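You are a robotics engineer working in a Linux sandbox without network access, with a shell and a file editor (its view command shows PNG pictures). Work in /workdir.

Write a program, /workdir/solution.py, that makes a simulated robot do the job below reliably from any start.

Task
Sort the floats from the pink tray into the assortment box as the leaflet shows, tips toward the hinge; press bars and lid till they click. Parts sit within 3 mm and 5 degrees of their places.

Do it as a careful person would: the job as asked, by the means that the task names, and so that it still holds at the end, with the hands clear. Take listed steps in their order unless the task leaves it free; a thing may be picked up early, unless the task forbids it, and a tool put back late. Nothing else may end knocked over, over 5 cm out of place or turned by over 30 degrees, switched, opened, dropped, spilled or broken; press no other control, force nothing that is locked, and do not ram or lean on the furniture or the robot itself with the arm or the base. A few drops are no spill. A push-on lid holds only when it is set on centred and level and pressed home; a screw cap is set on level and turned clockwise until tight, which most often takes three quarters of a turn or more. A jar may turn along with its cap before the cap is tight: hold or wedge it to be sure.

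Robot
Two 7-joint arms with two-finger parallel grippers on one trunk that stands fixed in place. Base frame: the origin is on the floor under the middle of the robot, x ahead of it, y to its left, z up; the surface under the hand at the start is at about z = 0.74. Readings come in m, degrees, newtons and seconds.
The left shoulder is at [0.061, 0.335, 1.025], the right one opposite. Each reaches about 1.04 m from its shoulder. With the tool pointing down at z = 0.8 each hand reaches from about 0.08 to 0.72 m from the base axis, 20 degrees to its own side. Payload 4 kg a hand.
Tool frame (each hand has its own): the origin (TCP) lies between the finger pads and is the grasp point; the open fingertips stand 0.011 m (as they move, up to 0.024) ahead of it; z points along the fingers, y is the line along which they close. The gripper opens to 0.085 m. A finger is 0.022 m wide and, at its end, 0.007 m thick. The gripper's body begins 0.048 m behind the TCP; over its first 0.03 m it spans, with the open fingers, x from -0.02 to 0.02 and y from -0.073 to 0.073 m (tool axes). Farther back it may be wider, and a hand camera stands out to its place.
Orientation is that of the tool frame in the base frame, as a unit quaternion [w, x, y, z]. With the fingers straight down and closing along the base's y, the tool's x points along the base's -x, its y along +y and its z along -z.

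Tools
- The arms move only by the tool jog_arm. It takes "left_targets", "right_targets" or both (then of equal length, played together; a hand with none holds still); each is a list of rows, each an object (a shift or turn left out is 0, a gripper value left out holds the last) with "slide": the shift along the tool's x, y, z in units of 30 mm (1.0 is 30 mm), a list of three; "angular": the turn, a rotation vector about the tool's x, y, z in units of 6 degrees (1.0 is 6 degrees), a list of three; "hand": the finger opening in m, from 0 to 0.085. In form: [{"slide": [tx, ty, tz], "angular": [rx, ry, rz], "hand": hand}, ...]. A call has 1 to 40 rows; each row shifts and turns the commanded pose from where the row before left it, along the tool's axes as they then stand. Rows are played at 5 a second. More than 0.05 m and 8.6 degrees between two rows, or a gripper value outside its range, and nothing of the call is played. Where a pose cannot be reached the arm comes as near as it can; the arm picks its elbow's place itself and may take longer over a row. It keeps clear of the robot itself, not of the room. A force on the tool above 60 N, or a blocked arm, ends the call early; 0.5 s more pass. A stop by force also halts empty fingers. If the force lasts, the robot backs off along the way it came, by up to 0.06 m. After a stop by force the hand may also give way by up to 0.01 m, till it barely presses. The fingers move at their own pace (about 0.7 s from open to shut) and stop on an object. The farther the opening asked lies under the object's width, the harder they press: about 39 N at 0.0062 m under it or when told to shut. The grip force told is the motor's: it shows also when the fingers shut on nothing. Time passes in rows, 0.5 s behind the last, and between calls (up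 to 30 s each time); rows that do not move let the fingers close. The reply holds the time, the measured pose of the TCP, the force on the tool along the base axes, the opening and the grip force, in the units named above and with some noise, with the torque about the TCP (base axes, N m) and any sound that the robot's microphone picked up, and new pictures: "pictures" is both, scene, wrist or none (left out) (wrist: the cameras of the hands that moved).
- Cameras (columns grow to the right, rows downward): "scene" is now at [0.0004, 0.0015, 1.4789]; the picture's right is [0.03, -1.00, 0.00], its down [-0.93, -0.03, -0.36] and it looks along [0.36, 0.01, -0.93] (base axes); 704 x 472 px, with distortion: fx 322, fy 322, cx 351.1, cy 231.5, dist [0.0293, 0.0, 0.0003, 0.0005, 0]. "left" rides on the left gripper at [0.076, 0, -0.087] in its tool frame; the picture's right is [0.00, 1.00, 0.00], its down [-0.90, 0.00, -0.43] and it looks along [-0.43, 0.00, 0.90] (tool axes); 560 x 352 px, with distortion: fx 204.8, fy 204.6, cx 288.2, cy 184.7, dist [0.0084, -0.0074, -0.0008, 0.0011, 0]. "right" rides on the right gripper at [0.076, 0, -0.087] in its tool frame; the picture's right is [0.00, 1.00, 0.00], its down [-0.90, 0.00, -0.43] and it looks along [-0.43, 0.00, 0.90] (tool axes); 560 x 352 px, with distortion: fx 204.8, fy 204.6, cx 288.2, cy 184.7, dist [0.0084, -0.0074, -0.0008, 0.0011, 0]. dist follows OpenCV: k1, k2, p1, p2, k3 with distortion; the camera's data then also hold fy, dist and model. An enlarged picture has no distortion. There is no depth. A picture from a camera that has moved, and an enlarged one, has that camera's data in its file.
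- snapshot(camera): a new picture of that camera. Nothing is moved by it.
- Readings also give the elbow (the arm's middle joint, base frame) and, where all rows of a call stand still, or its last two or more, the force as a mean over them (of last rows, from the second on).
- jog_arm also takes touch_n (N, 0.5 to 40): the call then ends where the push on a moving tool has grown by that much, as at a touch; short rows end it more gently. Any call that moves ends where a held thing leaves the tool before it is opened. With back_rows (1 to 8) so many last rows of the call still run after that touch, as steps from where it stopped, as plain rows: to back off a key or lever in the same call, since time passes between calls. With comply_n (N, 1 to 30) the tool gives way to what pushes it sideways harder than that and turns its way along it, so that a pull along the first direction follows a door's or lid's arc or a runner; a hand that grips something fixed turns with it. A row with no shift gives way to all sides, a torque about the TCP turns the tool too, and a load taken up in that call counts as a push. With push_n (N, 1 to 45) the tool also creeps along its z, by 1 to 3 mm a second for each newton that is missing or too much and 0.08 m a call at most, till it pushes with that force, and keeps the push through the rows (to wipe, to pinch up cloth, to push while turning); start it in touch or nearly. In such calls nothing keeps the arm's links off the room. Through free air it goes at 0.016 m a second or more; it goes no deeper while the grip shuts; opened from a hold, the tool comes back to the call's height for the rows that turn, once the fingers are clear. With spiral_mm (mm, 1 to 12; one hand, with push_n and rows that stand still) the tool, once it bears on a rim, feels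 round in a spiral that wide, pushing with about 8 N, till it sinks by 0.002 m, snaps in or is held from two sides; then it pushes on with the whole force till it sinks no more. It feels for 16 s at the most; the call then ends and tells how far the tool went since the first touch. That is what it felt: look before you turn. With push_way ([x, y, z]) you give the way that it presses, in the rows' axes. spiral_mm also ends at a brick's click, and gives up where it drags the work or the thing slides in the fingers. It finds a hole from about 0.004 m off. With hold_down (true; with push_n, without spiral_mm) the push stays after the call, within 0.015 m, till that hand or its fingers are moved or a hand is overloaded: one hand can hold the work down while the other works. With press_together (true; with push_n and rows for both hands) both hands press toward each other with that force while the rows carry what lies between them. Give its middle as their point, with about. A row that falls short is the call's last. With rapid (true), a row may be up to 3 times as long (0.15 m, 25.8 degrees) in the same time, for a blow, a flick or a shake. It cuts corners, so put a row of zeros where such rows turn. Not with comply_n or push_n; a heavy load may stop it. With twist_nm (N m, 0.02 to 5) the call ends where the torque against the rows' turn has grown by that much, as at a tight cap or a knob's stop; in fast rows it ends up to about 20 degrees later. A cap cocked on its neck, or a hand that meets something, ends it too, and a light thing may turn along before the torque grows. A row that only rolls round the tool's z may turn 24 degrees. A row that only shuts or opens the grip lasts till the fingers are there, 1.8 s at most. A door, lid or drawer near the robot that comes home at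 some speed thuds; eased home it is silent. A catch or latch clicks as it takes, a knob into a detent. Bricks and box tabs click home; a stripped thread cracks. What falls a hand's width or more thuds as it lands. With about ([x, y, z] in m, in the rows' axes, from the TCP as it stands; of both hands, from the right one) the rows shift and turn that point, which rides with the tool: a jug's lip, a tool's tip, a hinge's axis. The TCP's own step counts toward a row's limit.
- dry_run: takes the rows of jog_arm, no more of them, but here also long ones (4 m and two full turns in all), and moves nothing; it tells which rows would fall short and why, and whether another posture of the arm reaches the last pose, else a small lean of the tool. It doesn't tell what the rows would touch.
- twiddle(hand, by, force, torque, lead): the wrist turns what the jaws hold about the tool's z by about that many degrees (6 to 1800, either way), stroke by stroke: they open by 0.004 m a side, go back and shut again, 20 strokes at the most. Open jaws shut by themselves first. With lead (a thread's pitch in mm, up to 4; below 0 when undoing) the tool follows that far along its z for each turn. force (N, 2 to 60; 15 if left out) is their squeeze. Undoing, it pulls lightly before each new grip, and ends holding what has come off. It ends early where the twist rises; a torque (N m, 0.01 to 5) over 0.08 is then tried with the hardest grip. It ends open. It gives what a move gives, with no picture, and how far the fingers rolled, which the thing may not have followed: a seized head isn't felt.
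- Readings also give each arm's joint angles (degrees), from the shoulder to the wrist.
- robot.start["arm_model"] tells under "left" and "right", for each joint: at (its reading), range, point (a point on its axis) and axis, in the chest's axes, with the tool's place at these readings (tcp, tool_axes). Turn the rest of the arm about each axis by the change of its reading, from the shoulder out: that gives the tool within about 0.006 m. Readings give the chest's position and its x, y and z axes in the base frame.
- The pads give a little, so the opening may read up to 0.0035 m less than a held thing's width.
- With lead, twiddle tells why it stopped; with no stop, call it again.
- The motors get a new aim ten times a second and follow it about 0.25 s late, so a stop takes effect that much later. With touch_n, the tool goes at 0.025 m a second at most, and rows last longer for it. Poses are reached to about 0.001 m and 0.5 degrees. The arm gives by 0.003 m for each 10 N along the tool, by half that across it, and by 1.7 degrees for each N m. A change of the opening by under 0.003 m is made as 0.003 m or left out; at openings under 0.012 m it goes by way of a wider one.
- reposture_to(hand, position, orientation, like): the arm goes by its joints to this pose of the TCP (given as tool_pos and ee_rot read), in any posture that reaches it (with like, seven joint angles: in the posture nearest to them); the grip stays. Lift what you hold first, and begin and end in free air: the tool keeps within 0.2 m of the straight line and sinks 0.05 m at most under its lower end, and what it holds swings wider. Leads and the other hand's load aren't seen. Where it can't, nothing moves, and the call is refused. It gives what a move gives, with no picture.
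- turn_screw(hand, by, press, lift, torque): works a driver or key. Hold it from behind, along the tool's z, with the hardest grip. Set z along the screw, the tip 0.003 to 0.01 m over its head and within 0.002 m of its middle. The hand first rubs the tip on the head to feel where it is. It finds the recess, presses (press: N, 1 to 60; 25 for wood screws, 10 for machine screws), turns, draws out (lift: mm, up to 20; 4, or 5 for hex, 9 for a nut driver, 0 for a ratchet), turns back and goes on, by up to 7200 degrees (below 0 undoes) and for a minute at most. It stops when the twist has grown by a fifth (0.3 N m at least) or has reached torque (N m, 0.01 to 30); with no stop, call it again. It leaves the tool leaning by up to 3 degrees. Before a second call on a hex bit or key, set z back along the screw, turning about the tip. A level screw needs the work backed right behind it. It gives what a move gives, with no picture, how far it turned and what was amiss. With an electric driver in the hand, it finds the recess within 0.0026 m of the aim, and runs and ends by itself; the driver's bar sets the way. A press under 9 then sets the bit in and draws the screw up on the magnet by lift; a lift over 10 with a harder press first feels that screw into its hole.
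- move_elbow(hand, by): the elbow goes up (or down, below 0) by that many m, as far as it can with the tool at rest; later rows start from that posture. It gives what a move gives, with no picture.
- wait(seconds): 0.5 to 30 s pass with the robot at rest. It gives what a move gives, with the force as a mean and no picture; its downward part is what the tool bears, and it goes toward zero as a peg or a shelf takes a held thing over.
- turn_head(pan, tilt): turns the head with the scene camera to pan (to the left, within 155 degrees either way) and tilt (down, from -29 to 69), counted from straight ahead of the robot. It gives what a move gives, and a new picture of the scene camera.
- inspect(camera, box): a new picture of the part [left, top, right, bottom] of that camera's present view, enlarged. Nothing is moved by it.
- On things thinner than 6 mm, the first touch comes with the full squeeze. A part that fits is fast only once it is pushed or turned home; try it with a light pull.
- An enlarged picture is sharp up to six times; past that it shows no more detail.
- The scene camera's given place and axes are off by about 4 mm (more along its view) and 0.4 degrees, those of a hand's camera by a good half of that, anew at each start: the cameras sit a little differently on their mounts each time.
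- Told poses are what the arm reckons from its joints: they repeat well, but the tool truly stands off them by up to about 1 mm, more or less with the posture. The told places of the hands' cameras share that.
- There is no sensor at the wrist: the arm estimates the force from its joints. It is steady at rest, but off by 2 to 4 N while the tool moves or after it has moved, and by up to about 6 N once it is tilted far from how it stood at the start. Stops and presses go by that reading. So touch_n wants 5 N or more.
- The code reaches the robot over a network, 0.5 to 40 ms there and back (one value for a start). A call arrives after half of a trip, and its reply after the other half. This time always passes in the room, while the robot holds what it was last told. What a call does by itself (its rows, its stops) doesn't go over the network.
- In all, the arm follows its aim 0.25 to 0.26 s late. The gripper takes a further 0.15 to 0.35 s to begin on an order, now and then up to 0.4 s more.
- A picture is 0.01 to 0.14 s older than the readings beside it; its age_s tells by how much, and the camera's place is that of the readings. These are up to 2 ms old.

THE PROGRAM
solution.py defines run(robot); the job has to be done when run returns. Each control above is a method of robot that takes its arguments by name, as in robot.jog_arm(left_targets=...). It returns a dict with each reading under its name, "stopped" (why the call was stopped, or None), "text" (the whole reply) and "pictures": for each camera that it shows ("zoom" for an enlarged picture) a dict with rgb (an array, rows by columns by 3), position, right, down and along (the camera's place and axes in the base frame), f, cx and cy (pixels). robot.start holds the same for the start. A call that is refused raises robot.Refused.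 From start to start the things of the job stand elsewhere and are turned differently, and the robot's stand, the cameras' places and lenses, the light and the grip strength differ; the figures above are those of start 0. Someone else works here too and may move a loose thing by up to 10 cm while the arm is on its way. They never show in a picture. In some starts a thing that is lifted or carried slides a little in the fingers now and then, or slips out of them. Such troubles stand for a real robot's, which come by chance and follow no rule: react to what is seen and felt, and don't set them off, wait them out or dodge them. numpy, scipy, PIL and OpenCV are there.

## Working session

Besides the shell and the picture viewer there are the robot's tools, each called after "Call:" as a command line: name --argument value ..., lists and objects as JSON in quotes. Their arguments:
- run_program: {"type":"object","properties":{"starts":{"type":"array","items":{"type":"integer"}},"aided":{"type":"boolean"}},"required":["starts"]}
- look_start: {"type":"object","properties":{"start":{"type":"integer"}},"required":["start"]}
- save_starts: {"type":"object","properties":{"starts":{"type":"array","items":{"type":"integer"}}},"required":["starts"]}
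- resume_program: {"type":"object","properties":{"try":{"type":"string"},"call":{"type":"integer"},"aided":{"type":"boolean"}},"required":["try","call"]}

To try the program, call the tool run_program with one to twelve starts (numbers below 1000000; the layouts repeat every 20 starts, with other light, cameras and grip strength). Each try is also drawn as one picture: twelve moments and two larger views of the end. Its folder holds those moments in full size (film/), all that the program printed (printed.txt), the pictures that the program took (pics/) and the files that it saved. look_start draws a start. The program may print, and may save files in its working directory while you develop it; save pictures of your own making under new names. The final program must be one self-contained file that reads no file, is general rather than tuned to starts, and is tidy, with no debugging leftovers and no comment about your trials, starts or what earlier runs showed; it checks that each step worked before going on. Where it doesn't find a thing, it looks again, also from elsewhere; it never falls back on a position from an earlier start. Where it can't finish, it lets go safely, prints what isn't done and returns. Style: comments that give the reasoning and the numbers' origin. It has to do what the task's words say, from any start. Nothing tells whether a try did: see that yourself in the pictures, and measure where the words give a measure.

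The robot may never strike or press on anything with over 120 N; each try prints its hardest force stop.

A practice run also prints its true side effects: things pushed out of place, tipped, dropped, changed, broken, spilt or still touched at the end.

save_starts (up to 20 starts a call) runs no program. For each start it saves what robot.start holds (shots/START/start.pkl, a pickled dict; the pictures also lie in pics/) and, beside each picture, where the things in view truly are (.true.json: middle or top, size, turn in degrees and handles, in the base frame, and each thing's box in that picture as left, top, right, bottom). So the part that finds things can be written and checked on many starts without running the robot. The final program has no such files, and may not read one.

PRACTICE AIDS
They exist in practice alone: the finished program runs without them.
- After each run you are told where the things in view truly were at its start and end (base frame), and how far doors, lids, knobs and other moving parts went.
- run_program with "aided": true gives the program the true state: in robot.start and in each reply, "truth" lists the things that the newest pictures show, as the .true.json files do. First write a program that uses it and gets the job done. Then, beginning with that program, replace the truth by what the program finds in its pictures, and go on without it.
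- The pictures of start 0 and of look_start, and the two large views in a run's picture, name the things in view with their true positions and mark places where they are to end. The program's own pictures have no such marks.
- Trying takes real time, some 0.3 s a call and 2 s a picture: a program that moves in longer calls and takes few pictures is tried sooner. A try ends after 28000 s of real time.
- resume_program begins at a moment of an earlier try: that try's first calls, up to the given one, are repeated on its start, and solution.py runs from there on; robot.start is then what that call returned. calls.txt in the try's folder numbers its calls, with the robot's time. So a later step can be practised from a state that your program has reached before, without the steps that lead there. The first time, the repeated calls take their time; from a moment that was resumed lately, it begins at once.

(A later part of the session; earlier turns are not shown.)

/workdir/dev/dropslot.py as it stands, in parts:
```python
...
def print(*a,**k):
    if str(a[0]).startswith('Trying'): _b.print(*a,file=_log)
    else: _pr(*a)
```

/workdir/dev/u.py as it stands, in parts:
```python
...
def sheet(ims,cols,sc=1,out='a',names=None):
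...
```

```bash
cd /workdir && cat src/55_grasp.py src/45_box.py dev/hook.py
```

```text
# ---------------------------------------------------------------- the hand's shape, and grasps

def fingertip(opening):
    """How far the fingertips stand ahead of the TCP; they swing back as they open."""
    return np.interp(opening, (0.025, 0.04, 0.06, 0.075, 0.085), (0.024, 0.0224, 0.019, 0.015, 0.011))


def pointing_at(spot, opening=0):
    """The tool pose that has its fingertips on spot, fingers against spot's z."""
    return spot @ Pose(fingertip(opening) * Z, DOWN)


def clearance(tool, opening, points, load=None):
    """The least gaps from the points to the fingers (with the load's corners, if given) and to the rest.

    Each block (x from, to, |y| from, to, z of its front; mm) reaches back without end, so a pose that is
    clear can also be approached along the fingers.
    """
    w, tip = opening / 2 / MM, fingertip(opening) / MM
    fingers = [(-11, 11, w, w + 7.5, tip), (-7.5, 7.5, w, w + 13.5, tip - 7)]
    if load is not None:
        (x0, _, _), (x1, y1, z1) = load.min(0) / MM, load.max(0) / MM
        fingers.append((x0, x1, -99, max(y1, w + 7.5), z1))
    body = [(-19, 19, -99, w + 26, tip - 40), (-19, 19, -99, min(w + 45, 73), -35), (-20, 20, -99, 68, -50),
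            (-42, 42, -99, 42, -75), (-56, 102, -99, 18, -76), (-45, 82, -99, 48, -132)]
    x, y, z = tool.inv()(points).T / MM
    y = np.abs(y)
    return [min(np.max([x0 - x, x - x1, y0 - y, y - y1, z - z1], 0).min(initial=99)
                for x0, x1, y0, y1, z1 in blocks) * MM for blocks in (fingers, body)]


# tool is the tool's pose in the part's frame. A grasp that isn't firm serves only to move a part into the open.
Grasp = namedtuple("Grasp", "tool opening firm cost")
SNUG = 1.5 * MM  # the least gap between a pad and the part on the way down


@cache
def grasps(part):
    """Ways to take the part, cheapest first: the upright ones at its best hold, with room beside the pads."""
    (_, side, height), found = part.half, []
    for (rank, (along, turn)), roll, pitch, gap in product(enumerate(part.holds), (0, 6, -6, 14, -14, 24, -24),
                                                           (0, 12, -12, 28, -28, 45, -45), (6 * MM, 3 * MM, SNUG)):
        axes = Pose(along * MM * X, rot(part.tilt * Y) @ rot(roll * X) @ rot(pitch * Y) @ rot(turn * Z) @ DOWN)
        # Leaning lowers a corner of a fingertip, which has to stay above what the part lies on.
        dip = np.abs(np.sin(np.radians([roll, pitch]))) @ (side + SNUG + 7 * MM, 10 * MM)
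        depth = min(part.bite - height, height - 0.5 * MM - dip)
        firm = pitch == 0 and abs(roll) <= 6 if part in FLOATS else roll == 0 and abs(pitch) <= 12
        if depth > 2 * MM - height:
            cost = rank + abs(roll) / 2 + abs(pitch) / 3 + 0.6 * (6 - gap / MM) + 15 * (not firm)
            found.append(Grasp(axes.backed(fingertip(2 * side) - depth), 2 * (side + gap), firm, cost))
    return sorted(found, key=lambda grasp: grasp.cost)


# ---------------------------------------------------------------- what is where

class Bench:
    """All that has been seen on the table."""

    def __init__(self):
        self.box = self.tray = self.board = None
        self.lid_open, self.shaken, self.board_drawn = True, False, False
        self.tall, self.loose, self.done = [], [], []
        self.vacated = []  # parts as they lay before they were taken: free spots with room for the hand
        self.snags = []  # where the fingertips were when a grasp failed
        self.doubts = []  # where a part seemed to lie that then could not be taken
        self.misses = Counter()  # how often each kind was searched for in vain

    @property
    def todo(self):
        return [place for place in PLACES if place not in self.done]

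    def creep_ahead(self, part):
        """How far the bars that are still to be snapped on, and the lid, will turn a placed part."""
        return part.creep * (1 + sum(place in KEEPERS for place in self.todo))

    def note_box(self, pose):
        """Pressing shifts the box by up to 3 mm. Anything more was a push, which may have thrown the floats."""
        rim = corners(*BOX_HALF)
        if any(place in CRADLES for place in self.done):
            self.shaken |= norm(pose(rim) - self.box(rim)).max() > 4 * MM
        self.box = pose

    def note_board(self, shift):
        """The board has been drawn aside, so what lay on it has to be looked for afresh."""
        self.loose, self.vacated = ([thing for thing in things if self.ground(thing.pose.p) != BOARD_TOP]
                                    for things in (self.loose, self.vacated))
        self.board, self.board_drawn = self.board.moved(shift), True

    def fixtures(self):
        """Points of the box, its lid and the parts in place."""
        if self.box is None:
            return np.zeros((0, 3))
        placed = [place.pose(place.part.surface) for place in self.done]
        return self.box(np.concatenate([BOX_POINTS] + [LID_POINTS] * self.lid_open + placed))

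    def obstacles(self, but=None):
        """Points of all that is known, but for a part that is to be taken and whatever else it was mistaken for."""
        own = spine(but.part, but.pose) if but else []
        loose = [thing.pose(thing.part.surface) for thing in self.loose if overlap(thing, own, 8 * MM) < 0.5]
        tray = [self.tray(TRAY_POINTS)] if self.tray else []
        board = [self.board(wall(corners(*BOARD_HALF), [0]))] if self.board else []
        return np.concatenate([self.fixtures()] + self.tall + loose + tray + board)

    def ground(self, point):
        """The height of what lies under point."""
        floors = (self.box, BOX_HALF, FLOOR), (self.tray, TRAY_HALF, TRAY_FLOOR), (self.board, BOARD_HALF, BOARD_TOP)
        return next((z for frame, half, z in floors if frame and within(frame, half, point)), TABLE)

    def sure(self, part):
        """The score from which a sighting counts. It is lowered when the whole table showed no better one."""
        return part.sure * (1 - 0.08 * min(self.misses[part.name], 3))

    def doubted(self, thing):
        return sum(norm(thing.pose.p - point) < 0.02 for point in self.doubts)

    def is_loose(self, thing):
        """Whether a sighting is more than a likeness that a label or the parts in place give."""
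        placed = [spine(part, self.box @ pose) for part, pose in self.done if type(part) is type(thing.part)]
        if overlap(thing, placed, 6 * MM) > 0.6 or all(part.name != thing.part.name for part, _ in self.todo):
            return False
        if thing.part in FLOATS:
            on_label, across = overlap(thing, self.box(LABEL_SPINES), 7 * MM) > 0.5, overlap(thing, placed, 3 * MM) > 0
            return thing.score > max(0.72 * on_label, 0.62 * across)
        alike = [spine(part, self.box @ pose) for part, pose in self.done if part.name == thing.part.name]
        return overlap(thing, alike, 0.025) < 0.6

    def note(self, things, centre, radius):
        """Takes in fresh sightings, which replace all older ones within radius; returns the loose ones."""
        def among(thing, others):
            return any(thing.part.name == part.name and norm(thing.pose.p - pose.p) < 0.011 for part, pose, _ in others)

        fresh = []
        for thing in sorted(things, key=lambda thing: -thing.score):
            if thing.score > self.sure(thing.part) and self.is_loose(thing) and not among(thing, fresh):
                fresh.append(thing)
        self.loose = fresh + [old for old in self.loose if self.is_loose(old)
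                              and norm((old.pose.p - centre)[:2]) > radius and not among(old, fresh)]
        return fresh

    def cradle_of(self, thing):
        """The open place between whose ribs a float already lies the right way round, or None."""
        for place in self.todo:
            seat = self.box @ place.pose
            if (place in CRADLES and place.part is thing.part and within(seat, (0.02, 4 * MM), thing.pose.p)
                    and abs(wrap(thing.pose.yaw - seat.yaw)) < 30):
                return place
        return None

    def slotted(self, thing, place):
        """Whether a divider has dropped right into its place; beside its slots it would be 5 mm off."""
        ends = (self.box @ place.pose).inv()(spine(thing.part, thing.pose)[[0, -1]])
        return thing.part in (LONG, SHORT) and norm(np.abs(ends) - thing.part.half * X).max() < 3 * MM

    def plan_grasp(self, arm, thing, shift=0 * X, limit=60):
        """The cheapest grasp within reach that costs less than limit, or None. Grazing a neighbour costs."""
        pose, points, cheapest = thing.pose.moved(shift), self.obstacles(but=thing), None
        points = points[norm(points - pose.p) < 0.2 + thing.part.half[0] / 2]
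        graze = MM if thing.part.flat else 3 * MM
        for grasp in grasps(thing.part):
            if grasp.cost >= limit:
                break
            tool, swept = pose @ grasp.tool, corners(0.011, grasp.opening / 2, [fingertip(grasp.opening)])
            fingers, body = clearance(tool, grasp.opening, points, swept)
            failed = sum(norm(tool(fingertip(0) * Z) - snag) < 0.012 for snag in self.snags)
            cost = grasp.cost + 8 * max(0, 1 - fingers / MM) + 15 * failed
            if cost < limit and fingers > -graze and body > 4 * MM and arm.reaches(tool, tool.backed(HOVER)):
                cheapest, limit = grasp._replace(cost=cost), cost
        return cheapest

    def plan_drag(self, arm, thing):
        """Where to set the shut fingertips on a hemmed-in part, and the least shift that frees it; or None."""
        part, pose, points = thing.part, thing.pose, self.obstacles(but=thing)
        heights = pose(part.surface)[:, 2]
        beside = points[(points[:, 2] > heights.min()) & (points[:, 2] < heights.max() + 0.012)]

        def met(shift):
            return np.all(np.abs(pose.moved(shift).inv()(beside)[:, :2]) < part.half[:2] - 3 * MM, axis=1).sum()

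        for distance, turn in product((0.012, 0.025, 0.05, 0.08, 0.11, 0.15), (90, -90, 0, 180, 5, -5, 175, -175)):
            shift = distance * rot((pose.yaw + turn) * Z)[:, 0]
            way = np.linspace(0 * X, shift, 25)
            # The tray stands close to the table's front edge.
            overhangs = (pose.p + shift)[0] < min(pose.p[0], (self.tray or self.box).p[0] - TRAY_HALF[0] + 0.015)
            blocked = max(map(met, way)) > met(0 * X) + 1
            if overhangs or blocked or not self.plan_grasp(arm, thing, shift, 40 if part in FLOATS else 20):
                continue
            spots = (0,) if abs(turn) == 90 else (0, 0.4, -0.4, 0.8, -0.8)
            for aside, lean, along, spin in product((0, 6, -6), (0, 15, -15, 30, -30), spots, (90, -90, 0, 180)):
                top = level(pose(part.half * (along, 0, 1) + aside * MM * Y), pose.yaw)
                tool = pointing_at(top.turned(lean * X).turned(spin * Z))
                if (all(min(clearance(tool.moved(step + 7 * MM * Z), 0, points)) > MM for step in way[::6])
                        and arm.reaches(tool.backed(HOVER), tool.moved(shift))):
                    return tool, shift
        return None

    def plan_widening(self, arm, thing):
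        """The same for the board, if the part lies in the gap between it and the box, which may be too narrow."""
        board, point = self.board, thing.pose.p
        if (self.board_drawn or not board or self.ground(point) != TABLE
                or not (within(board, BOARD_HALF + 0.045, point) and within(self.box, BOX_HALF + 0.045, point))):
            return None
        points = self.obstacles()
        tools = [pointing_at(board @ level(x * MM * X, 180)) for x in (0, -15, 15, -30, 30)]
        tool = max(tools, key=lambda tool: (arm.reaches(tool), min(0.01, *clearance(tool, 0, points))))
        # It is moved once only, by less than the 50 mm that the task allows.
        return tool, 0.035 * board.R[:, 1] * np.sign(board.R[:, 1] @ (board.p - self.box.p))

    def plan_rest(self, arm):
        """Where to lay the held part down: the roomiest level spot that one of its sort was taken from."""
        part, points = arm.part, self.obstacles()
        spots = [(level(old.pose.p + (part.half - old.part.half) * Z, old.pose.yaw + turn).turned(-part.tilt * Y),
                  abs(old.pose.R[2, 0] - np.sin(np.radians(old.part.tilt))))
                 for old in self.vacated if type(old.part) is type(part) for turn in (0, 180)]
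        # Failing that, the bare table beyond the board on the right.
        spare = level((self.box.p[0], self.box.p[1] - 0.48, TABLE + part.half[2]), 0)

        def cost(option):
            spot, slope = option
            tool = spot @ arm.taken.inv()
            room = min(0.01, *clearance(tool, arm.width, points, arm.taken(part.surface)))
            return 2 * (not arm.reaches(tool)) - 100 * room + 5 * slope + abs(wrap(tool.yaw - arm.pose.yaw)) / 1000

        return min(spots + [(spare, 0.15)], key=cost)[0]

    def plan_seat(self, arm, place):
        """The held part's pose in the box: the way round that keeps the hand clear and shows it the labels."""
        def cost(seat):
            tool = self.box @ seat @ arm.held.inv()
            cramped = min(clearance(tool, arm.width + 4 * MM, self.fixtures())) < 0
            return norm((tool @ MOUNT).p - self.box(-0.04 * Y)) + cramped + 2 * (not arm.reaches(tool))

        # A float that rests tilted comes to lie ahead of where it is let go, by about 0.1 mm a degree.
        part = place.part
        aim = (place.pose @ Pose(-0.1 * MM * part.tilt * X)).moved(part.drop * Z)
        return min((aim.turned((turn - self.creep_ahead(part)) * Z) for turn in part.turns), key=cost)


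# ---------------------------------------------------------------- box, tray and surroundings
# The box's frame lies in the middle of its floor, x along the hinge, y toward it.

FLOOR = TABLE + 2.8 * MM
BOX_HALF, RIM = np.array([117.5, 88]) * MM, 31.5 * MM
# The four sections in the order of FLOATS, as the leaflet and the printed labels have them.
SECTIONS = np.array([(-58.25, 43.25, 0), (58.25, 43.25, 0), (-58.25, -43.25, 0), (58.25, -43.25, 0)]) * MM
LABELS = SECTIONS + np.array([0, 34.3, 1.4]) * MM
LABEL_EDGES = [rectangle(centre, 25 * MM, 5.5 * MM, 5 * MM) for centre in LABELS]
LABEL_SPINES = [np.linspace(centre - 0.025 * X, centre + 0.025 * X, 21) for centre in LABELS]
# The milky floor serves as a grey card; the table's green shows through it a little.
FLOOR_GRID = np.array([[(x, y, 0) for x in np.linspace(-0.11, 0.11, 40)] for y in np.linspace(-0.08, 0.08, 30)])
FLOOR_TINT = np.array([0.975, 1.025, 1])

# Where the parts belong, in the leaflet's order and as measured on its view from above. Cradles lie
# 31 mm apart; half a millimetre of their play is spent on room for a finger between two floats.
Place = namedtuple("Place", "part pose")
CRADLES = [Place(kind, kind.lying(level((section[0] + x * MM, y * MM, 0), 90), 0))
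           for kind, section, y in zip(FLOATS, SECTIONS, (38.2, 37.8, -43.8, -43)) for x in (-31.5, 0, 31.5)]
KEEPERS = [Place(BAR, Pose(section + np.array([0, 17.8, 19]) * MM)) for section in SECTIONS]
PLACES = [Place(LONG, Pose(LONG.half[2] * Z)), Place(SHORT, level(SHORT.half[2] * Z, 90))] + CRADLES + KEEPERS

LID_LENGTH, LID_OPEN = 0.178, 135


def lid_pose(angle):
    """The lid in the box's frame; it reaches from the hinge along its -y."""
    return Pose((0, 90.5 * MM, 32 * MM), rot(-angle * X))


# The top of a post with its pin, from the middle of the bar's hole.
POST = np.r_[wall(corners(5 * MM, 6 * MM), [-6 * MM]), corners(2 * MM, 2 * MM, [MM])]
BOX_POINTS = np.concatenate([wall(corners(*BOX_HALF), np.linspace(0, RIM, 4))]
                            + [keeper.pose(pin * X + POST) for keeper in KEEPERS for pin in Bar.holes])
# The open lid, and the latch that stands out from its free edge.
LID_POINTS = lid_pose(LID_OPEN)([*product(np.linspace(-0.119, 0.119, 35), np.linspace(-LID_LENGTH, 0, 26), (0, 7 * MM)),
                                 *product(np.linspace(-0.02, 0.02, 7), [-LID_LENGTH], (-7 * MM, -14 * MM))])

TRAY_HALF, TRAY_RIM, TRAY_FLOOR = np.array([0.149, 0.135]), TABLE + 15 * MM, TABLE + 4 * MM
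# Its rim is 7 mm wide; from there the wall slopes down to the floor, 20 mm from the outside.
TRAY_POINTS = np.concatenate([wall(corners(*TRAY_HALF - inset * MM), [-depth * MM])
                              for inset, depth in ((0, 0), (8, 0), (12, 3.5), (15, 6), (18, 8.5))])
BOARD_HALF, BOARD_TOP = np.array([0.125, 0.1]), TABLE + 8 * MM


def spot_box(view, centre, half):
    """Rough poses of the box, from the pattern of its four coloured labels."""
    plan = Plan(view, centre + 4 * MM * Z, half, 2 * MM)
    plan.maps = {name: cv2.dilate(m, plan.disc(6 * MM)) for name, m in plan.maps.items()}
    pattern = [(*(label[:2] + np.array([x, y]) * MM), colour, weight)
               for label, colour in zip(LABELS[[2, 0, 1, 3]], ("yellow", "tan", "red", "red"))
               for x, y, weight in [(x, y, 1) for x in (0, -11, 11, -23, 23) for y in (-4, 4)]
               + [(x, y, -1) for x, y in ((-33, 0), (33, 0), (-15, -14), (15, -14), (-15, 14), (15, 14))]]
    return [pose.at_height(FLOOR) for pose in plan.match(pattern, np.arange(0, 360, 2), 0.35, 0.02, 3)]


def fit_box(view, guess):
    """The box by its labels' edges. The score counts the labels that fit; hand or glare may hide some."""
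    fits = [fit_outline([view], guess, lambda *_: [(edges, measure) for edges in LABEL_EDGES],
                        (5, 5, 0.7, 0.2, 0.2, 2), (5, 2.5, 1.2, 1.2)) for measure in (colourfulness, richness)]
    return best(Thing(None, level(pose.p, pose.yaw).at_height(FLOOR), ramp(shares, 0.45, 0.9).sum())
                for pose, shares in fits)


def find_tray(view, centre, half):
    """The tray's pose at the height of its rim, with its y to the left, or None."""
    plan = Plan(view, centre + (TRAY_RIM - TABLE) * Z, half, 2 * MM)
    for seen, (_, width) in plan.rectangles("magenta"):
        # The lid may hide its right side, so the left one counts unless the picture ends there.
        side = Y if view.shows(seen((width / 2 + 0.01) * Y)) else -Y
        return seen @ Pose((width / 2 - TRAY_HALF[1]) * side)
    return None


def find_board(view, centre, half):
    """The pose of the top of the wooden board that the dividers and bars come on, or None."""
    plan = Plan(view, centre + (BOARD_TOP - TABLE) * Z, half, 2 * MM)
    return next((pose for pose, size in plan.rectangles("tan") if norm(size / 2 - BOARD_HALF) < 7 * MM), None)


def find_tall(view, centre, half):
    """The outlines of large pale things on the green table, as walls of the white tub's height."""
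    plan = Plan(view, centre, half, 6 * MM)
    rgb = cv2.blur(plan.rgb, (3, 3)) + 1
    green, lit = 1 - rgb[..., 0] / rgb[..., 1], rgb[..., 1] > 50
    pale = lit & (green < np.percentile(green[lit], 80) / 2) & (np.ptp(rgb, axis=-1) < rgb.max(-1) / 4)
    mask = cv2.morphologyEx(np.uint8(pale), cv2.MORPH_OPEN, plan.disc(0.045))
    return [points + z * Z for points in plan.contours(mask, 20) for z in np.linspace(0, 0.1, 9)]


def within(frame, half, point):
    return bool(np.all(np.abs(frame.inv()(point)[:2]) < half))


import pickle as _pk, sys as _sys, time as _time, builtins as _b
_n=[0]; _truth=[None]; _J=[None]; _log=open('log.txt','w',buffering=1); _t0=_time.time()
def print(*a,**k):
    _b.print(*a,file=_log)
    if str(a[0]).startswith(('Trying','Giving','Not done','The ')): _b.print(*a)
np.set_printoptions(suppress=True,precision=1,linewidth=170)
def P(p): return '(%s|%s)'%(' '.join('%.1f'%v for v in p.p/MM),' '.join('%.1f'%v for v in rotvec(p.R)))
def T(t): return '%s%s %s %.2f'%(t.part.name if t.part else 'box','' if getattr(t.part,'fallen',1) else '*',P(t.pose),t.score)
def dump(name,view,**kw):
    _n[0]+=1; name='v%03d_%s'%(_n[0],name); view.name=name
    d=dict(png=cv2.imencode('.png',view.rgb.clip(0,255).astype(np.uint8))[1],told=(view.pose.p,view.pose.R),pose=(view.pose.p,view.pose.R),focal=view.focal,centre=view.centre,truth=_truth[0])
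    if hasattr(view,'tool'): kw['tool']=view.tool
    if _J[0].bench.box: kw['box']=_J[0].bench.box
    for k,v in kw.items(): d[k]=('P',v.p,v.R) if isinstance(v,Pose) else v
    _pk.dump(d,open(name+'.pkl','wb')); print('  view',name)
_calls=[0]
class _R:
    def __init__(s,r): s.r=r; s.start=r.start; s.Refused=r.Refused
    def __getattr__(s,k):
        def f(**a):
            _calls[0]+=1; r=getattr(s.r,k)(**a)
            if r.get('truth') and r.get('pictures'): _truth[0]=r['truth']
            if k=='inspect' and a['camera']=='scene': dump('scene',View(r['pictures']['zoom']))
            if k=='move_elbow': print('   elbow',r[a['hand']+'_joint angles'],r[a['hand']+'_tool_pos'],r['t'])
            return r
        return f
_jog=Arm.jog
def _j(self,rows,**o):
    try: return _jog(self,rows,**o)
    finally:
        r=self.reply
        print('   jog#%d'%_calls[0],self.side[0],len(rows),o or '','t%.0f'%r['t'],self.pose.p/MM,'y%.0f'%self.pose.yaw,'w%.1f'%(self.width/MM),'g%.0f'%self.read('finger_force'),'F',self.read('contact_force'),'j',self.joints[[0,1,2,6]].astype(int),(r.get('stopped') or '').replace('the force on the tool changed by as much as was asked; the commanded pose now lies on the row\'s line, as far along as the tool got','touch'),r.get('heard') or '')
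Arm.jog=_j
_look=Arm.look
def _l(self,pts):
    v=_look(self,pts); dump(_sys._getframe(1).f_code.co_name,v,held=self.held if self.part else None,part=self.part and self.part.name,width=self.width); return v
Arm.look=_l
def _wrap(owner,name,after,before=None):
    f=owner[name] if isinstance(owner,dict) else getattr(owner,name)
    def g(*a,**k):
        s=before(*a) if before else None
        r=f(*a,**k)
        if after: after(r,s,*a)
        return r
    if isinstance(owner,dict): owner[name]=g
    else: setattr(owner,name,g)
def _true(t):
    c=[q for q in _truth[0] or [] if (t.part.name if t.part else 'box') in q['name']]
    if not c: return ''
    q=min(c,key=lambda q:norm(np.array(q['centre'])-t.pose.p)); return 'err %s %.0f'%((t.pose.p-q['centre'])/MM,wrap(t.pose.yaw-q['yaw'],180))
def _fit(r,s,*a):
    c=_sys._getframe(2).f_code.co_name
    if c in('pick','measure_load'): print('  fit',c,T(r),'d',P(a[2].inv()@r.pose),_true(r))
    if c=='check_side':
        e=a[2].inv()@r.pose; x=''
        if _truth[0] and any(r.part.name in q['name'] for q in _truth[0]) and any('box' in q['name'] for q in _truth[0]):
            b=[q for q in _truth[0] if 'box' in q['name']][0]; q=min([q for q in _truth[0] if r.part.name in q['name']],key=lambda q:norm(np.array(q['centre'])-r.pose.p))
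            x='true '+P((level((*b['centre'][:2],FLOOR),_J[0].bench.box.yaw)@_J[0].bench.box.inv()@a[2]).inv()@level(q['centre'],q['yaw']))
        print('   chk',r.part.name,P(e),'%.2f'%r.score,x)
_wrap(Float,'fit',_fit); _wrap(Block,'fit',_fit)
_wrap(globals(),'fit_box',lambda r,s,*a:print('  fit_box',T(r),_true(r)))
_wrap(globals(),'find_tray',lambda r,s,*a:print('  tray',r and P(r)))
_wrap(Arm,'calibrate',lambda r,s,a:print('  calib',a.side,'%.2f'%r[0],P(MOUNT.inv()@r[1])))
_wrap(Bench,'note',lambda r,s,b,things,*a:[print('   seen','+' if any(t is q for q in r) else '-',T(t),_true(t)) for t in things if t.score>.42])
_wrap(Bench,'plan_grasp',lambda r,s,b,a,t,*x:_sys._getframe(2).f_code.co_name=='pick' and print('  grasp',r and (P(r.tool),round(r.opening/MM),r.firm,round(r.cost,1))))
_wrap(Bench,'plan_drag',lambda r,s,*a:print('  dragplan',r and (P(r[0]),r[1]/MM)))
_wrap(Job,'press',lambda r,s,*a:print('  press',r[0],'%.1f'%(r[1]/MM)))
_wrap(Job,'measure_load',lambda r,s,j,a:print('  load',P(a.held),'change',P(s.inv()@a.held)),lambda j,a:a.held)
for _k in ('install','close_lid','return_tray','draw_tray','clear_tray','hand_over','put_back','find_box','insert','check_box','drag','make_room'):
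    _wrap(Job,_k,None,lambda j,*a,_k=_k:print('==' if _k in('install','close_lid','return_tray') else ' -',_k,*[('%d %s'%(PLACES.index(x),x.part.name) if isinstance(x,Place) else x/MM if isinstance(x,np.ndarray) else '') for x in a],'#%d real %.0f'%(_calls[0],_time.time()-_t0)))
_init=Job.__init__
def _i(self,robot): _J[0]=self; _init(self,_R(robot))
Job.__init__=_i
_finish=Job.finish
def _f(self):
    _finish(self)
    r=self.robot.snapshot(camera='scene')
    if r.get('truth'): _pk.dump(r['truth'],open('end.pkl','wb'))
Job.finish=_f
```

```bash
cd /workdir && md5sum solution.py && cd dev && python3 - <<'EOF'
from u import *
import os
fs=sorted(glob.glob('/workdir/runs/053_start249/pics/*_zoom.png'))
print(len(fs),[os.path.basename(f)[:4].strip('_') for f in fs])
sel=[f for f in fs if int(os.path.basename(f).split('_')[0]) in (12,16,20,23,32,33,122,125,133,144,146,164)]
sheet([cv2.imread(f)[...,::-1] for f in sel],4,0.6,names=[os.path.basename(f)[:3] for f in sel])
EOF
cat ../src/40_parts.py | sed -n 95,258p
```

```text
30a5a0eda17411e1295090c03bb483a8  solution.py
66 ['003', '006', '008', '009', '010', '012', '016', '020', '023', '032', '033', '122', '125', '129', '130', '131', '133', '144', '146', '150', '151', '152', '154', '164', '167', '170', '171', '172', '174', '185', '188', '193', '194', '195', '197', '199', '210', '233', '234', '284', '285', '343', '344', '401', '403', '406', '407', '471', '472', '528', '529', '590', '595', '598', '601', '602', '701', '702', '763', '764', '820', '822', '827', '828', '899', '900']
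            yield thing._replace(score=0.85 * thing.score)

    def top_left(self, views, pose):
        """A fallen divider's pose, turned so that its top lies toward +y; only the long one is notched there.

        The 4 mm notch shows as a narrow dip in the blue, which the edge of a shadow does not give.
        """
        strip = np.array([[(x, y, 0) for x in range(-20, 21)] for y in range(4, 11)]) * MM

        def dip(way):
            return sum(black_tophat(bright_blueness(view.sample(way(strip))).mean(0), 9)[4:-4].max() for view in views)

        return (max if self is LONG.fallen else min)((pose, pose.turned(180 * Z)), key=dip)


class Bar(Block):
    """A white keeper bar with a 5.5 mm hole right through it near each end."""

    styles = (brightness, True), (sameness, True), (brightness, False)
    sure = 0.65
    holes = np.array([(-44, 0, 6), (44, 0, 6)]) * MM

    def outlines(self, measure, whole, eye, reach):
        rims = [(hole(centre, 2.75 * MM), brightness) for centre in self.holes if self.fallen and reach < 2]
        return super().outlines(measure, whole, eye, reach) + rims

    def rate(self, sides, ends, *holes):
        """Other white strips have such sides, but no such ends. It counts as fallen if few holes' edges show."""
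        return np.sqrt(sides * (ends + 2 * np.mean(holes or 0.5)) / 3)

    def fit_held(self, view, expected):
        """Over the white posts only its holes tell how far it has slid, and they need a close guess."""
        return best(self.fit([view], expected @ Pose(slide * MM * X), (1.5, *PLAY)) for slide in range(-10, 11, 2))

    def find(self, view, centre, half):
        """Looks for bright things wider than the box's thin rims and narrower than tub or leaflet."""
        plan = Plan(view, centre + 0.012 * Z, half, 1.5 * MM)
        grey = cv2.morphologyEx(plan.rgb.min(-1), cv2.MORPH_OPEN, plan.disc(7 * MM))
        ground = cv2.morphologyEx(grey, cv2.MORPH_OPEN, plan.disc(45 * MM))
        plan.maps["bar"] = ramp(grey - ground, 20, 60) * plan.maps["white"]
        pattern = [(x * MM, y * MM, "bar", weight) for y, weight in ((0, 1), (-3, 1), (3, 1), (-15, -0.7), (15, -0.7))
                   for x in (0, -12, 12, -24, 24, -36, 36, -42, 42, -47, 47)]
        pattern += [(s * x * MM, y * MM, "bar", -0.7) for x in (52, 56, 60, 66) for s in (-1, 1) for y in (-3, 0, 3)]
        for rough in plan.match(pattern, np.arange(0, 180, 3), 0.65, 0.02):
            bar = self.fit([view], rough, (6, 4, 4, 3, 4, 4))
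            yield best([bar, self.fallen.fit([view], bar.pose, (1, 1, 1, 1, 1, 1))])


class Float:
    """A kind of float: a turned body with coloured bands; its x points to the tip."""

    turns, sure, flat = (0,), 0.58, False

    def __init__(self, name, profile, bands, belly, tilt, creep=0, drop=0):
        s, r = np.array(profile, float).T
        self.name, self.belly, self.tilt, self.creep, self.drop = name, belly * MM, tilt, creep, drop * MM
        self.radius, self.half = r.max() * MM, np.array([s[-1], r.max(), r.max()]) * MM
        # Held by the belly, a little below its widest line, with the pads set back from posts and bars.
        # 3 mm of squeeze give about 20 N.
        self.holds = [(belly - back, turn) for back in (1.5, 5, 8) for turn in (180, 0)]
        self.bite, self.squeeze = self.radius + (self.drop or 3.5 * MM), 2 * self.radius - 3 * MM
        run = np.r_[0, np.cumsum(np.hypot(np.diff(s), np.diff(r)))]
        s, r = (np.interp(np.arange(0.4, run[-1], 0.9), run, a) for a in (s, r))
        self.s, self.r = s * MM, r * MM
        self.normal = unit(np.c_[-np.gradient(r), np.gradient(s)])
        self.colour = np.array([next(c for end, c in bands if v < end) for v in s])
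        self.surface = np.concatenate([(np.outer(self.s, X) + np.outer(self.r, rot(angle * X) @ Y))[::4]
                                       for angle in range(0, 181, 45)])

    def skin(self, eye):
        """Points on the side that faces eye and just beyond its outline, with their colours and signs."""
        sight = unit(eye)
        facing = unit(sight * (0, 1, 1))
        cosine = -self.normal[:, 0] * sight[0] / (self.normal[:, 1] * (facing @ sight))
        limb, points, names, signs = np.arccos(np.clip(cosine, -1, 1)), [], [], []
        for share, lift, sign in ((0.3, 0, 1), (1, -0.6 * MM, 1), (1, 0.7 * MM, -1), (1, 1.8 * MM, -0.5)):
            keep = np.abs(cosine) < 1 if share == 1 else cosine < 0.7
            for angle in (share * limb[:, None], -share * limb[:, None]):
                radial = np.cos(angle) * facing + np.sin(angle) * np.cross(X, facing)
                s, r = (np.c_[self.s, self.r] + lift * self.normal).T
                points.append((s[:, None] * X + r[:, None] * radial)[keep])
                names.append(self.colour[keep])
                signs.append(np.full(keep.sum(), sign))
        return np.concatenate(points), np.concatenate(names), np.concatenate(signs)

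    def likeness(self, view, poses):
        """For each pose, how well the colours fit inside the outline and end at it: 1 at best."""
        points, names, signs = self.skin(poses[0].inv()(view.pose.p))
        maps = colours(view.sample(np.array([pose(points) for pose in poses])))
        # White and black also occur round a float, in the box and in shadows, so they count inside only.
        signs = np.where(np.isin(names, ("white", "black")), np.maximum(signs, 0), signs)
        # Sunlight bleaches its back; up to a third of it may be excused for that.
        inside = (signs > 0).sum()
        excused = np.minimum(maps["glare"] @ ((signs > 0) & (names != "white")), inside / 3)
        return sum(maps[name] @ (signs * (names == name)) for name in set(names)) / (inside - excused)

    def fit(self, views, guess, spread):
        """Climbs from guess to the best likeness; spread as in fit_outline, but rolling changes nothing."""
        spread, random = np.multiply(spread, (1, 1, 1, 0, 1, 1)), np.random.default_rng(0)
        mean, scatter = np.zeros(6), np.eye(6)
        for _ in range(9):
            trials = np.r_[[mean], random.multivariate_normal(mean, scatter, 70)]
            poses = [nudged(guess, trial * spread) for trial in trials]
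            scores = np.mean([self.likeness(view, poses) for view in views], 0)
            elite = trials[np.argsort(scores - 0.004 * (trials ** 2).sum(1))[-12:]]
            scatter = 0.7 * (elite - mean).T @ (elite - mean) / len(elite) + 0.15 * scatter
            mean = elite.mean(0)
        return Thing(self, nudged(guess, mean * spread), scores.max())

    def fit_held(self, view, expected):
        return self.fit([view], expected, (3, *PLAY))

    def lying(self, place, floor):
        """Its pose at rest on a floor of that height: on the belly, the tip a little raised."""
        belly = level(place(self.belly * X), place.yaw).at_height(floor + self.radius)
        return belly.turned(-self.tilt * Y) @ Pose(-self.belly * X)

    def spot(self, plan):
        order = sorted(range(1, len(self.s) - 1, 3), key=lambda k: abs(self.s[k] - self.belly - 6 * MM))
        pattern = [(self.s[k], side * (share * self.r[k] + out), self.colour[k], weight)
                   for share, out, weight in ((0.55, 0, 1), (1.2, 2.5 * MM, -0.5)) for k in order for side in (-1, 1)
                   if weight > 0 or self.colour[k] in ("red", "yellow")]
        return plan.match(pattern, np.arange(0, 360, 6), 0.42, 0.012, 12)


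# Profile as (place, radius) and bands as (end, colour) in mm; then the belly's place and the tilt at rest.
# The orange float rests on one point, so each snap of a bar or the lid rocks it round by creep degrees.
# It is also so fat that the fingers clear its neighbours only if it is let go drop mm above the floor.
FLOATS = [
    Float("wooden float", [(-32.6, 0), (-31.5, 2.3), (-29, 3.7), (-22.5, 5.1), (-2.5, 7.3), (2.5, 7.6), (6.5, 7.3),
                           (10, 6), (13, 4.2), (15.3, 1.6), (31.6, 1.6), (32.6, 0)],
          [(-1, "tan"), (5.8, "yellow"), (17.5, "red"), (22.3, "yellow"), (99, "red")], 2.5, 4),
    Float("pink float", [(-32, 0), (-31, 2.3), (-27, 4.3), (-22, 5.6), (-18.5, 6.2), (7, 6.2), (11, 5.4), (14, 3.8),
                         (15.8, 1.6), (31, 1.6), (32, 0)],
          [(-18.7, "black"), (18.2, "red"), (22.2, "yellow"), (99, "red")], -4, 0),
    Float("lime float", [(-25.6, 0), (-24.5, 2.2), (-20, 4.6), (-15, 6), (-10, 6.6), (-5, 6.7), (0, 6.2), (5, 4.9),
                         (8.5, 3), (10, 1.6), (24.6, 1.5), (25.6, 0)],
          [(-15, "white"), (10, "yellow"), (12.7, "white"), (18.7, "yellow"), (99, "red")], -6, 4),
    Float("orange float", [(-23.2, 0), (-22, 1.8), (-16, 5), (-11, 7), (-6, 8.2), (-2.5, 8.5), (2, 7.8), (6, 5.6),
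                           (9, 1.6), (22.2, 1.6), (23.2, 0)],
          [(11.2, "red"), (14.5, "yellow"), (99, "red")], -2.5, 7, creep=0.4, drop=2.5),
]
# A divider is held beside its notch, with one end just beyond the camera, where it shows as a single edge.
# A bar is held no deeper than lets the fingertips pass over the floats.
LONG = Divider("long divider", (229, 3, 27), 12, (30, 60))
SHORT = Divider("short divider", (169, 3, 27), 12, (-16, 44))
BAR = Bar("keeper bar", (100, 12, 12), 6.7, (0, -15, 15, -30, 30))


def find_floats(view, centre, half):
    """The floats round centre. Of two fits that share much of their length only the better one counts."""
    plan, found = Plan(view, centre + 0.01 * Z, half, MM), []
    for colour in ("red", "yellow", "tan"):
        plan.maps[colour] = np.maximum(plan.maps[colour], 0.6 * plan.maps["glare"])
    fits = [kind.fit([view], kind.lying(place, centre[2] + 3 * MM), (2, 1.5, 0, 0, 0, 4))
            for kind in FLOATS for place in kind.spot(plan)]
    for thing in sorted(fits, key=lambda fit: -fit.score):
        if all(overlap(thing, spine(other.part, other.pose), 5 * MM) < 0.35 for other in found):
            found.append(thing)
    return found


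def find_blocks(view, centre, half):
    return [thing for part in (LONG, SHORT, BAR) for thing in part.find(view, centre, half)]
```

View /workdir/pics/a.png

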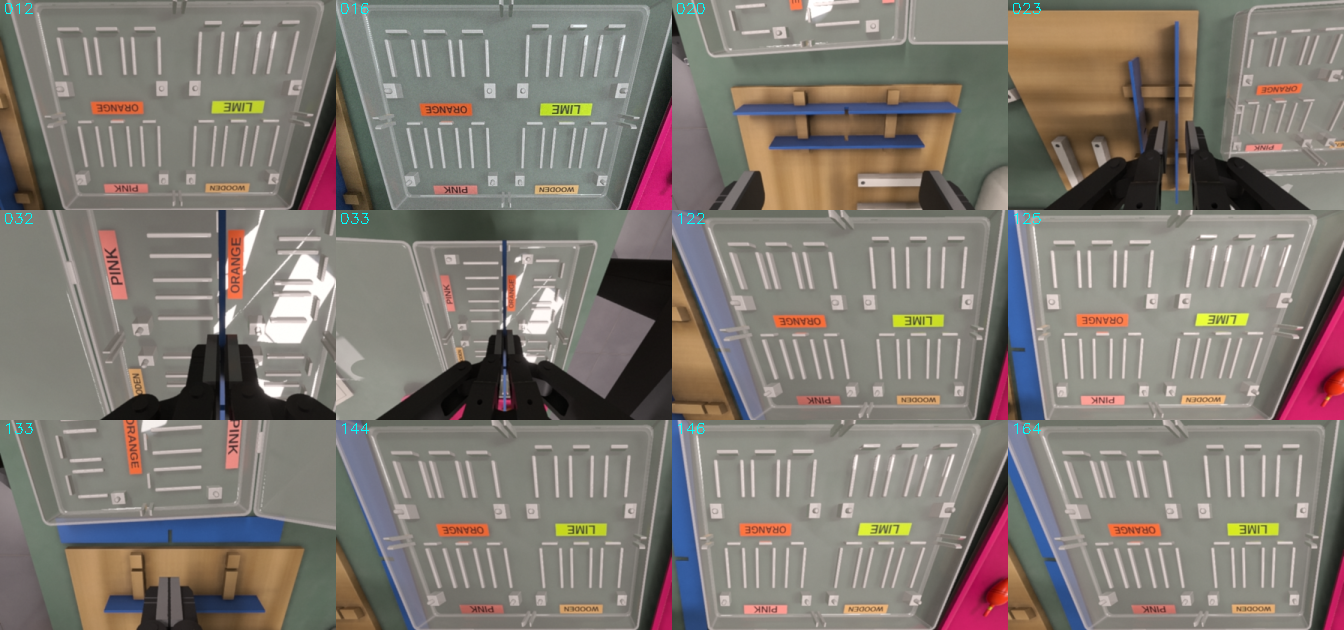

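```bash
cd /workdir && cat dev/divonly.py; cat dev/res230.py | head -50; sed -n 1,95p src/40_parts.py; cat src/20_view.py
```

```text
def _w(self):
    for arm in self.arms:
        self.persist(self.calibrate, arm)
    self.persist(self.find_box)
    self.persist(self.view_box, self.left)
    while len(self.bench.done) < 2:
        self.persist(self.install, self.bench.todo[0])
Job.work=_w


_EXTRA={'arm_model': {'left': {'at': [-9.11, 22.36, -29.33, 90.13, 11.35, 70.56, 157.78], 'range': [[-175.0, 175.0], [-126.0, 126.0], [-175.0, 175.0], [2.0, 145.0], [-175.0, 175.0], [-117.0, 117.0], [-175.0, 175.0]], 'point': [[0.06, 0.33, -0.1284], [0.0592, 0.3353, 0.0], [0.1372, 0.3543, 0.1946], [0.2142, 0.361, 0.3903], [0.3941, 0.2808, 0.322], [0.4865, 0.2429, 0.2866], [0.4863, 0.2427, 0.1192]], 'axis': [[0.0, 0.0, -1.0], [-0.1583, 0.9874, 0.0], [0.3756, 0.0602, 0.9248], [0.3094, 0.9325, -0.1863], [0.8728, -0.3563, -0.3336], [0.3776, 0.926, -0.0008], [-0.0012, -0.0004, -1.0]], 'slides': [False, False, False, False, False, False, False], 'tcp': [0.4861, 0.2426, -0.0229], 'tool_axes': [[-1.0, -0.0006, 0.0012], [-0.0006, 1.0, -0.0004], [-0.0012, -0.0004, -1.0]]}, 'right': {'at': [-1.83, 19.26, -39.98, 81.93, 12.38, 83.19, 141.89], 'range': [[-175.0, 175.0], [-126.0, 126.0], [-175.0, 175.0], [2.0, 145.0], [-175.0, 175.0], [-117.0, 117.0], [-175.0, 175.0]], 'point': [[0.06, -0.33, -0.1284], [0.0598, -0.3354, 0.0], [0.129, -0.344, 0.1986], [0.1946, -0.3412, 0.3986], [0.354, -0.2087, 0.3754], [0.4368, -0.1438, 0.3629], [0.4369, -0.1437, 0.1954]], 'axis': [[0.0, 0.0, 1.0], [0.032, 0.9995, 0.0], [-0.3296, 0.0105, -0.944], [-0.5818, 0.7853, 0.2119], [-0.7824, -0.6115, 0.1178], [-0.6159, 0.7879, -0.001], [-0.0013, 0.0003, 1.0]], 'slides': [False, False, False, False, False, False, False],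 'tcp': [0.4371, -0.1437, 0.0534], 'tool_axes': [[-1.0, 0.0017, -0.0013], [0.0017, 1.0, -0.0003], [0.0013, -0.0003, -1.0]]}}, 'chest position': [-0.0, -0.0, 1.0248], 'chest axes': [[1.0, 0.0004, 0.0], [-0.0004, 1.0, 0.0], [0.0, 0.0, 1.0]]}
def _w(self):
    b=self.bench
    for arm in self.arms: self.calibrate(arm)
    b.done=list(PLACES[:12]); note=b.note_box; b.note_box=lambda p:setattr(b,'box',p)
    self.find_box(); self.view_box(self.left); b.note_box=note
    self.view_tray(); self.tray_home=b.tray.moved(-0.12*Y)
    b.vacated=[Thing(FLOATS[0],FLOATS[0].lying(b.tray@level((x,y,0),0),TRAY_FLOOR),1) for x in(-.086,.086) for y in(-.08,-.027,.027,.08)]
    while b.todo[0] in CRADLES: self.persist(self.install,b.todo[0])
Job.work=_w
_run=run
def run(robot):
    class R:
        Refused=robot.Refused
        start={**_EXTRA,**robot.wait(seconds=.5),'pictures':{s:robot.snapshot(camera=s)['pictures'][s] for s in('left','right')}}
        def __getattr__(s,k): return getattr(robot,k)
    _run(R())


# ---------------------------------------------------------------- the parts
# Sizes are measured on the parts. Each frame sits in the part's middle, x along it, z up.
# A part's holds are (place along it in mm, turn of the hand about z), best first; its bite is how far
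# the fingertips reach below its top; its squeeze is the opening asked for to hold it.

Thing = namedtuple("Thing", "part pose score")
PLAY = 0.2, 0.3, 0.1, 0.5, 1  # a held part's spread for fitting, apart from the slide along its length


def best(things):
    return max(things, key=lambda thing: thing.score)


def spine(part, pose):
    return pose(np.linspace(-1, 1, 41)[:, None] * part.half * X)


def overlap(thing, spines, reach):
    """The share of the thing's length that lies within reach of any of the spines, seen from above."""
    gaps = spine(thing.part, thing.pose)[:, None] - np.reshape(spines, (-1, 3))
    return np.mean(norm(gaps[..., :2]).min(1, initial=1) < reach)


class Block:
    """A cuboid part. One that stands the right way up has a twin, fallen, for when it lies on its side."""

    tilt = creep = drop = 0
    turns, sure = (0, 180), 0.5

    def __init__(self, name, size, bite, holds, upright=True):
        self.name, self.half, self.bite = name, np.array(size) / 2 * MM, bite * MM
        self.holds = [(sign * along, turn) for along in holds for sign, turn in ((1, 0), (-1, 180))]
        self.surface = wall(corners(*self.half[:2]), (0, self.half[2]))
        # A strip lying flat offers only its thin edges: it is pinched lightly, and from as far down as can be.
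        self.flat = size[2] < 5
        self.squeeze = self.flat * (size[1] - 3.5) * MM
        # A fallen part is taken well off its middle, which leaves room for the other hand.
        spots = [sign * along for along in (38, 56, 74) if along < size[0] / 2 for sign in (1, -1)]
        self.fallen = upright and type(self)(name, (size[0], size[2], size[1]), 8, spots, False)

    def silhouette(self, eye):
        """The outer outline seen from eye, without the edges that point at it."""
        edges, axes, half = [], np.eye(3), self.half
        for (a, b, c), i, j in product(((0, 1, 2), (1, 0, 2), (2, 0, 1)), (-1, 1), (-1, 1)):
            middle = i * half[b] * axes[b] + j * half[c] * axes[c]
            if (i * eye[b] > half[b]) != (j * eye[c] > half[c]) and abs(unit(eye - middle)[a]) < 0.9:
                edges.append(segment(middle - half[a] * axes[a], middle + half[a] * axes[a], i * axes[b] + j * axes[c]))
        return joined(edges)

    def outlines(self, measure, whole, eye, reach):
        """Sides and ends of its whole outline, or just of its top: a shaded face can't be told from a shadow."""
        edges = self.silhouette(eye) if whole else rectangle(self.half[2] * Z, *self.half[:2])
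        lengthwise = np.abs(edges.along[:, 0]) > 0.5
        return [(edges[lengthwise], measure), (edges[~lengthwise], measure)]

    def fit(self, views, guess, spread):
        reaches = [reach for reach in (12, 6, 3, 1.5, 0.8) if reach <= 2 * max(spread[:3])]
        leans = abs(guess.R[2, 1]) > 0.2 and not self.flat  # which its narrow top alone would not bear out
        fits = [fit_outline(views, guess, partial(self.outlines, measure, whole), spread, reaches)
                for measure, whole in self.styles if whole or not leans]
        return best(Thing(self, pose, self.rate(*shares)) for pose, shares in fits)


class Divider(Block):
    """A blue strip, notched in the middle to cross the other one."""

    styles = (blueness, True), (bright_blueness, False)

    def rate(self, sides, ends):
        return (3 * sides + ends) / 4

    def fit_held(self, view, expected):
        return self.fit([view], expected, (6, *PLAY))

    def find(self, view, centre, half):
        """Looks for blue streaks about as long as this divider; one that lies high looks longer."""
        plan = Plan(view, centre + 0.015 * Z, half, MM)
        mask = cv2.dilate(np.uint8(plan.maps["blue"] > 0.5), plan.disc(7 * MM))  # bridges the notch
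        for rough, length in plan.streaks(mask, 0.036):
            if 0.93 < length / (2 * self.half[0]) < (1.4 if self is LONG else 1.27):
                yield best(self.attitudes(view, rough))

    def attitudes(self, view, rough):
        """Fits standing, lying and leaning, at heights from the table to the box's rim along the line of sight."""
        ray = MM * (view.pose.p - rough.p) / (view.pose.p - rough.p)[2]
        for rise in (4, 18, 32):
            yield self.fit([view], rough.moved(rise * ray), (6, 6, 3, 0.1, 0.7, 3))
        for rise in (-8, 14):
            yield self.fallen.fit([view], rough.moved(rise * ray), (6, 6, 6, 4, 2, 3))
        # Leaning is rare and can mimic the others, so it has to fit clearly better.
        for rise, roll in product((0, 14), (-35, 35)):
            thing = self.fit([view], rough.moved(rise * ray).turned(roll * X), (6, 6, 6, 4, 2, 3))
            yield thing._replace(score=0.85 * thing.score)


# ---------------------------------------------------------------- pictures

class View:
    """A picture with the pose and lens of its camera."""

    def __init__(self, picture, gains=1.0):
        u, _, v = np.linalg.svd(np.array([picture[k] for k in ("right", "down", "along")], float).T)
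        self.pose = Pose(picture["position"], u @ v)
        self.rgb = np.float32(picture["rgb"])
        self.tone(gains)
        self.focal = np.array([picture["f"], picture.get("fy", picture["f"])])
        self.centre = np.array([picture["cx"], picture["cy"]]) - 0.5  # told from a pixel's corner
        self.size = np.array(self.rgb.shape[1::-1])

    def project(self, points, pose=None):
        """Pixels of base-frame points. Only enlarged pictures are measured: they have no distortion."""
        q = (pose or self.pose).inv()(points)
        return q[..., :2] / np.maximum(q[..., 2:], MM) * self.focal + self.centre

    def shows(self, points):
        pixels = self.project(points)
        return ((pixels > 1) & (pixels < self.size - 2)).all(-1)

    def sample(self, points):
        """Colours where a grid of points appears; black outside the picture."""
        return self.at(self.project(points))

    def at(self, pixels):
        if not pixels.size:
            return np.zeros((*pixels.shape[:2], 3))
        return cv2.remap(self.rgb, np.clip(pixels, -9, 9999).astype(np.float32), None, cv2.INTER_LINEAR)

    def tone(self, gains):
        """Scales the colours, but not where they are burnt out: there they have no cast."""
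        self.rgb *= gains ** (1 - (self.rgb / 255) ** 6)

    def balance(self, points, tint):
        """Takes out the colour cast, given the true tint of most of a grid of points; returns the gains."""
        gains = tint / np.median(unit(self.sample(points) + 1), (0, 1))
        gains = np.clip(gains / gains.mean(), 0.85, 1.15)
        self.tone(gains)
        return gains

    def window(self, points, pose):
        """The part of the picture that holds these points with the camera at pose."""
        pixels = self.project(points, pose)
        low = np.clip(pixels.min(0) - 3, 0, self.size - 40)
        high = np.clip(pixels.max(0) + 3, low + 40, self.size)
        return [int(v) for v in (*low, *high)]


def corners(half_x, half_y, heights=(0,)):
    return np.array([(i * half_x, j * half_y, z) for z in heights for i, j in ((-1, -1), (1, -1), (1, 1), (-1, 1))])


def wall(outline, heights):
    """Points 4 mm apart round a closed outline, repeated at each of the heights above it."""
    ring = [np.linspace(a, b, int(norm(b - a) / (4 * MM)) + 1, endpoint=False)
            for a, b in zip(outline, np.roll(outline, -1, 0))]
    return np.concatenate([np.concatenate(ring) + z * Z for z in heights])
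```

```bash
cd /workdir/dev && python3 - <<'EOF'
from u import *
import os
fs=sorted(glob.glob('/workdir/runs/053_start249/pics/*_zoom.png'))
sel=[f for f in fs if int(os.path.basename(f).split('_')[0]) in (199,210,233,234,284,285,343,344,401,406,407,471,472,528,529,590)]
sheet([cv2.imread(f)[...,::-1] for f in sel],4,0.6,names=[os.path.basename(f)[:3] for f in sel])
EOF
```

```text
(no output)
```

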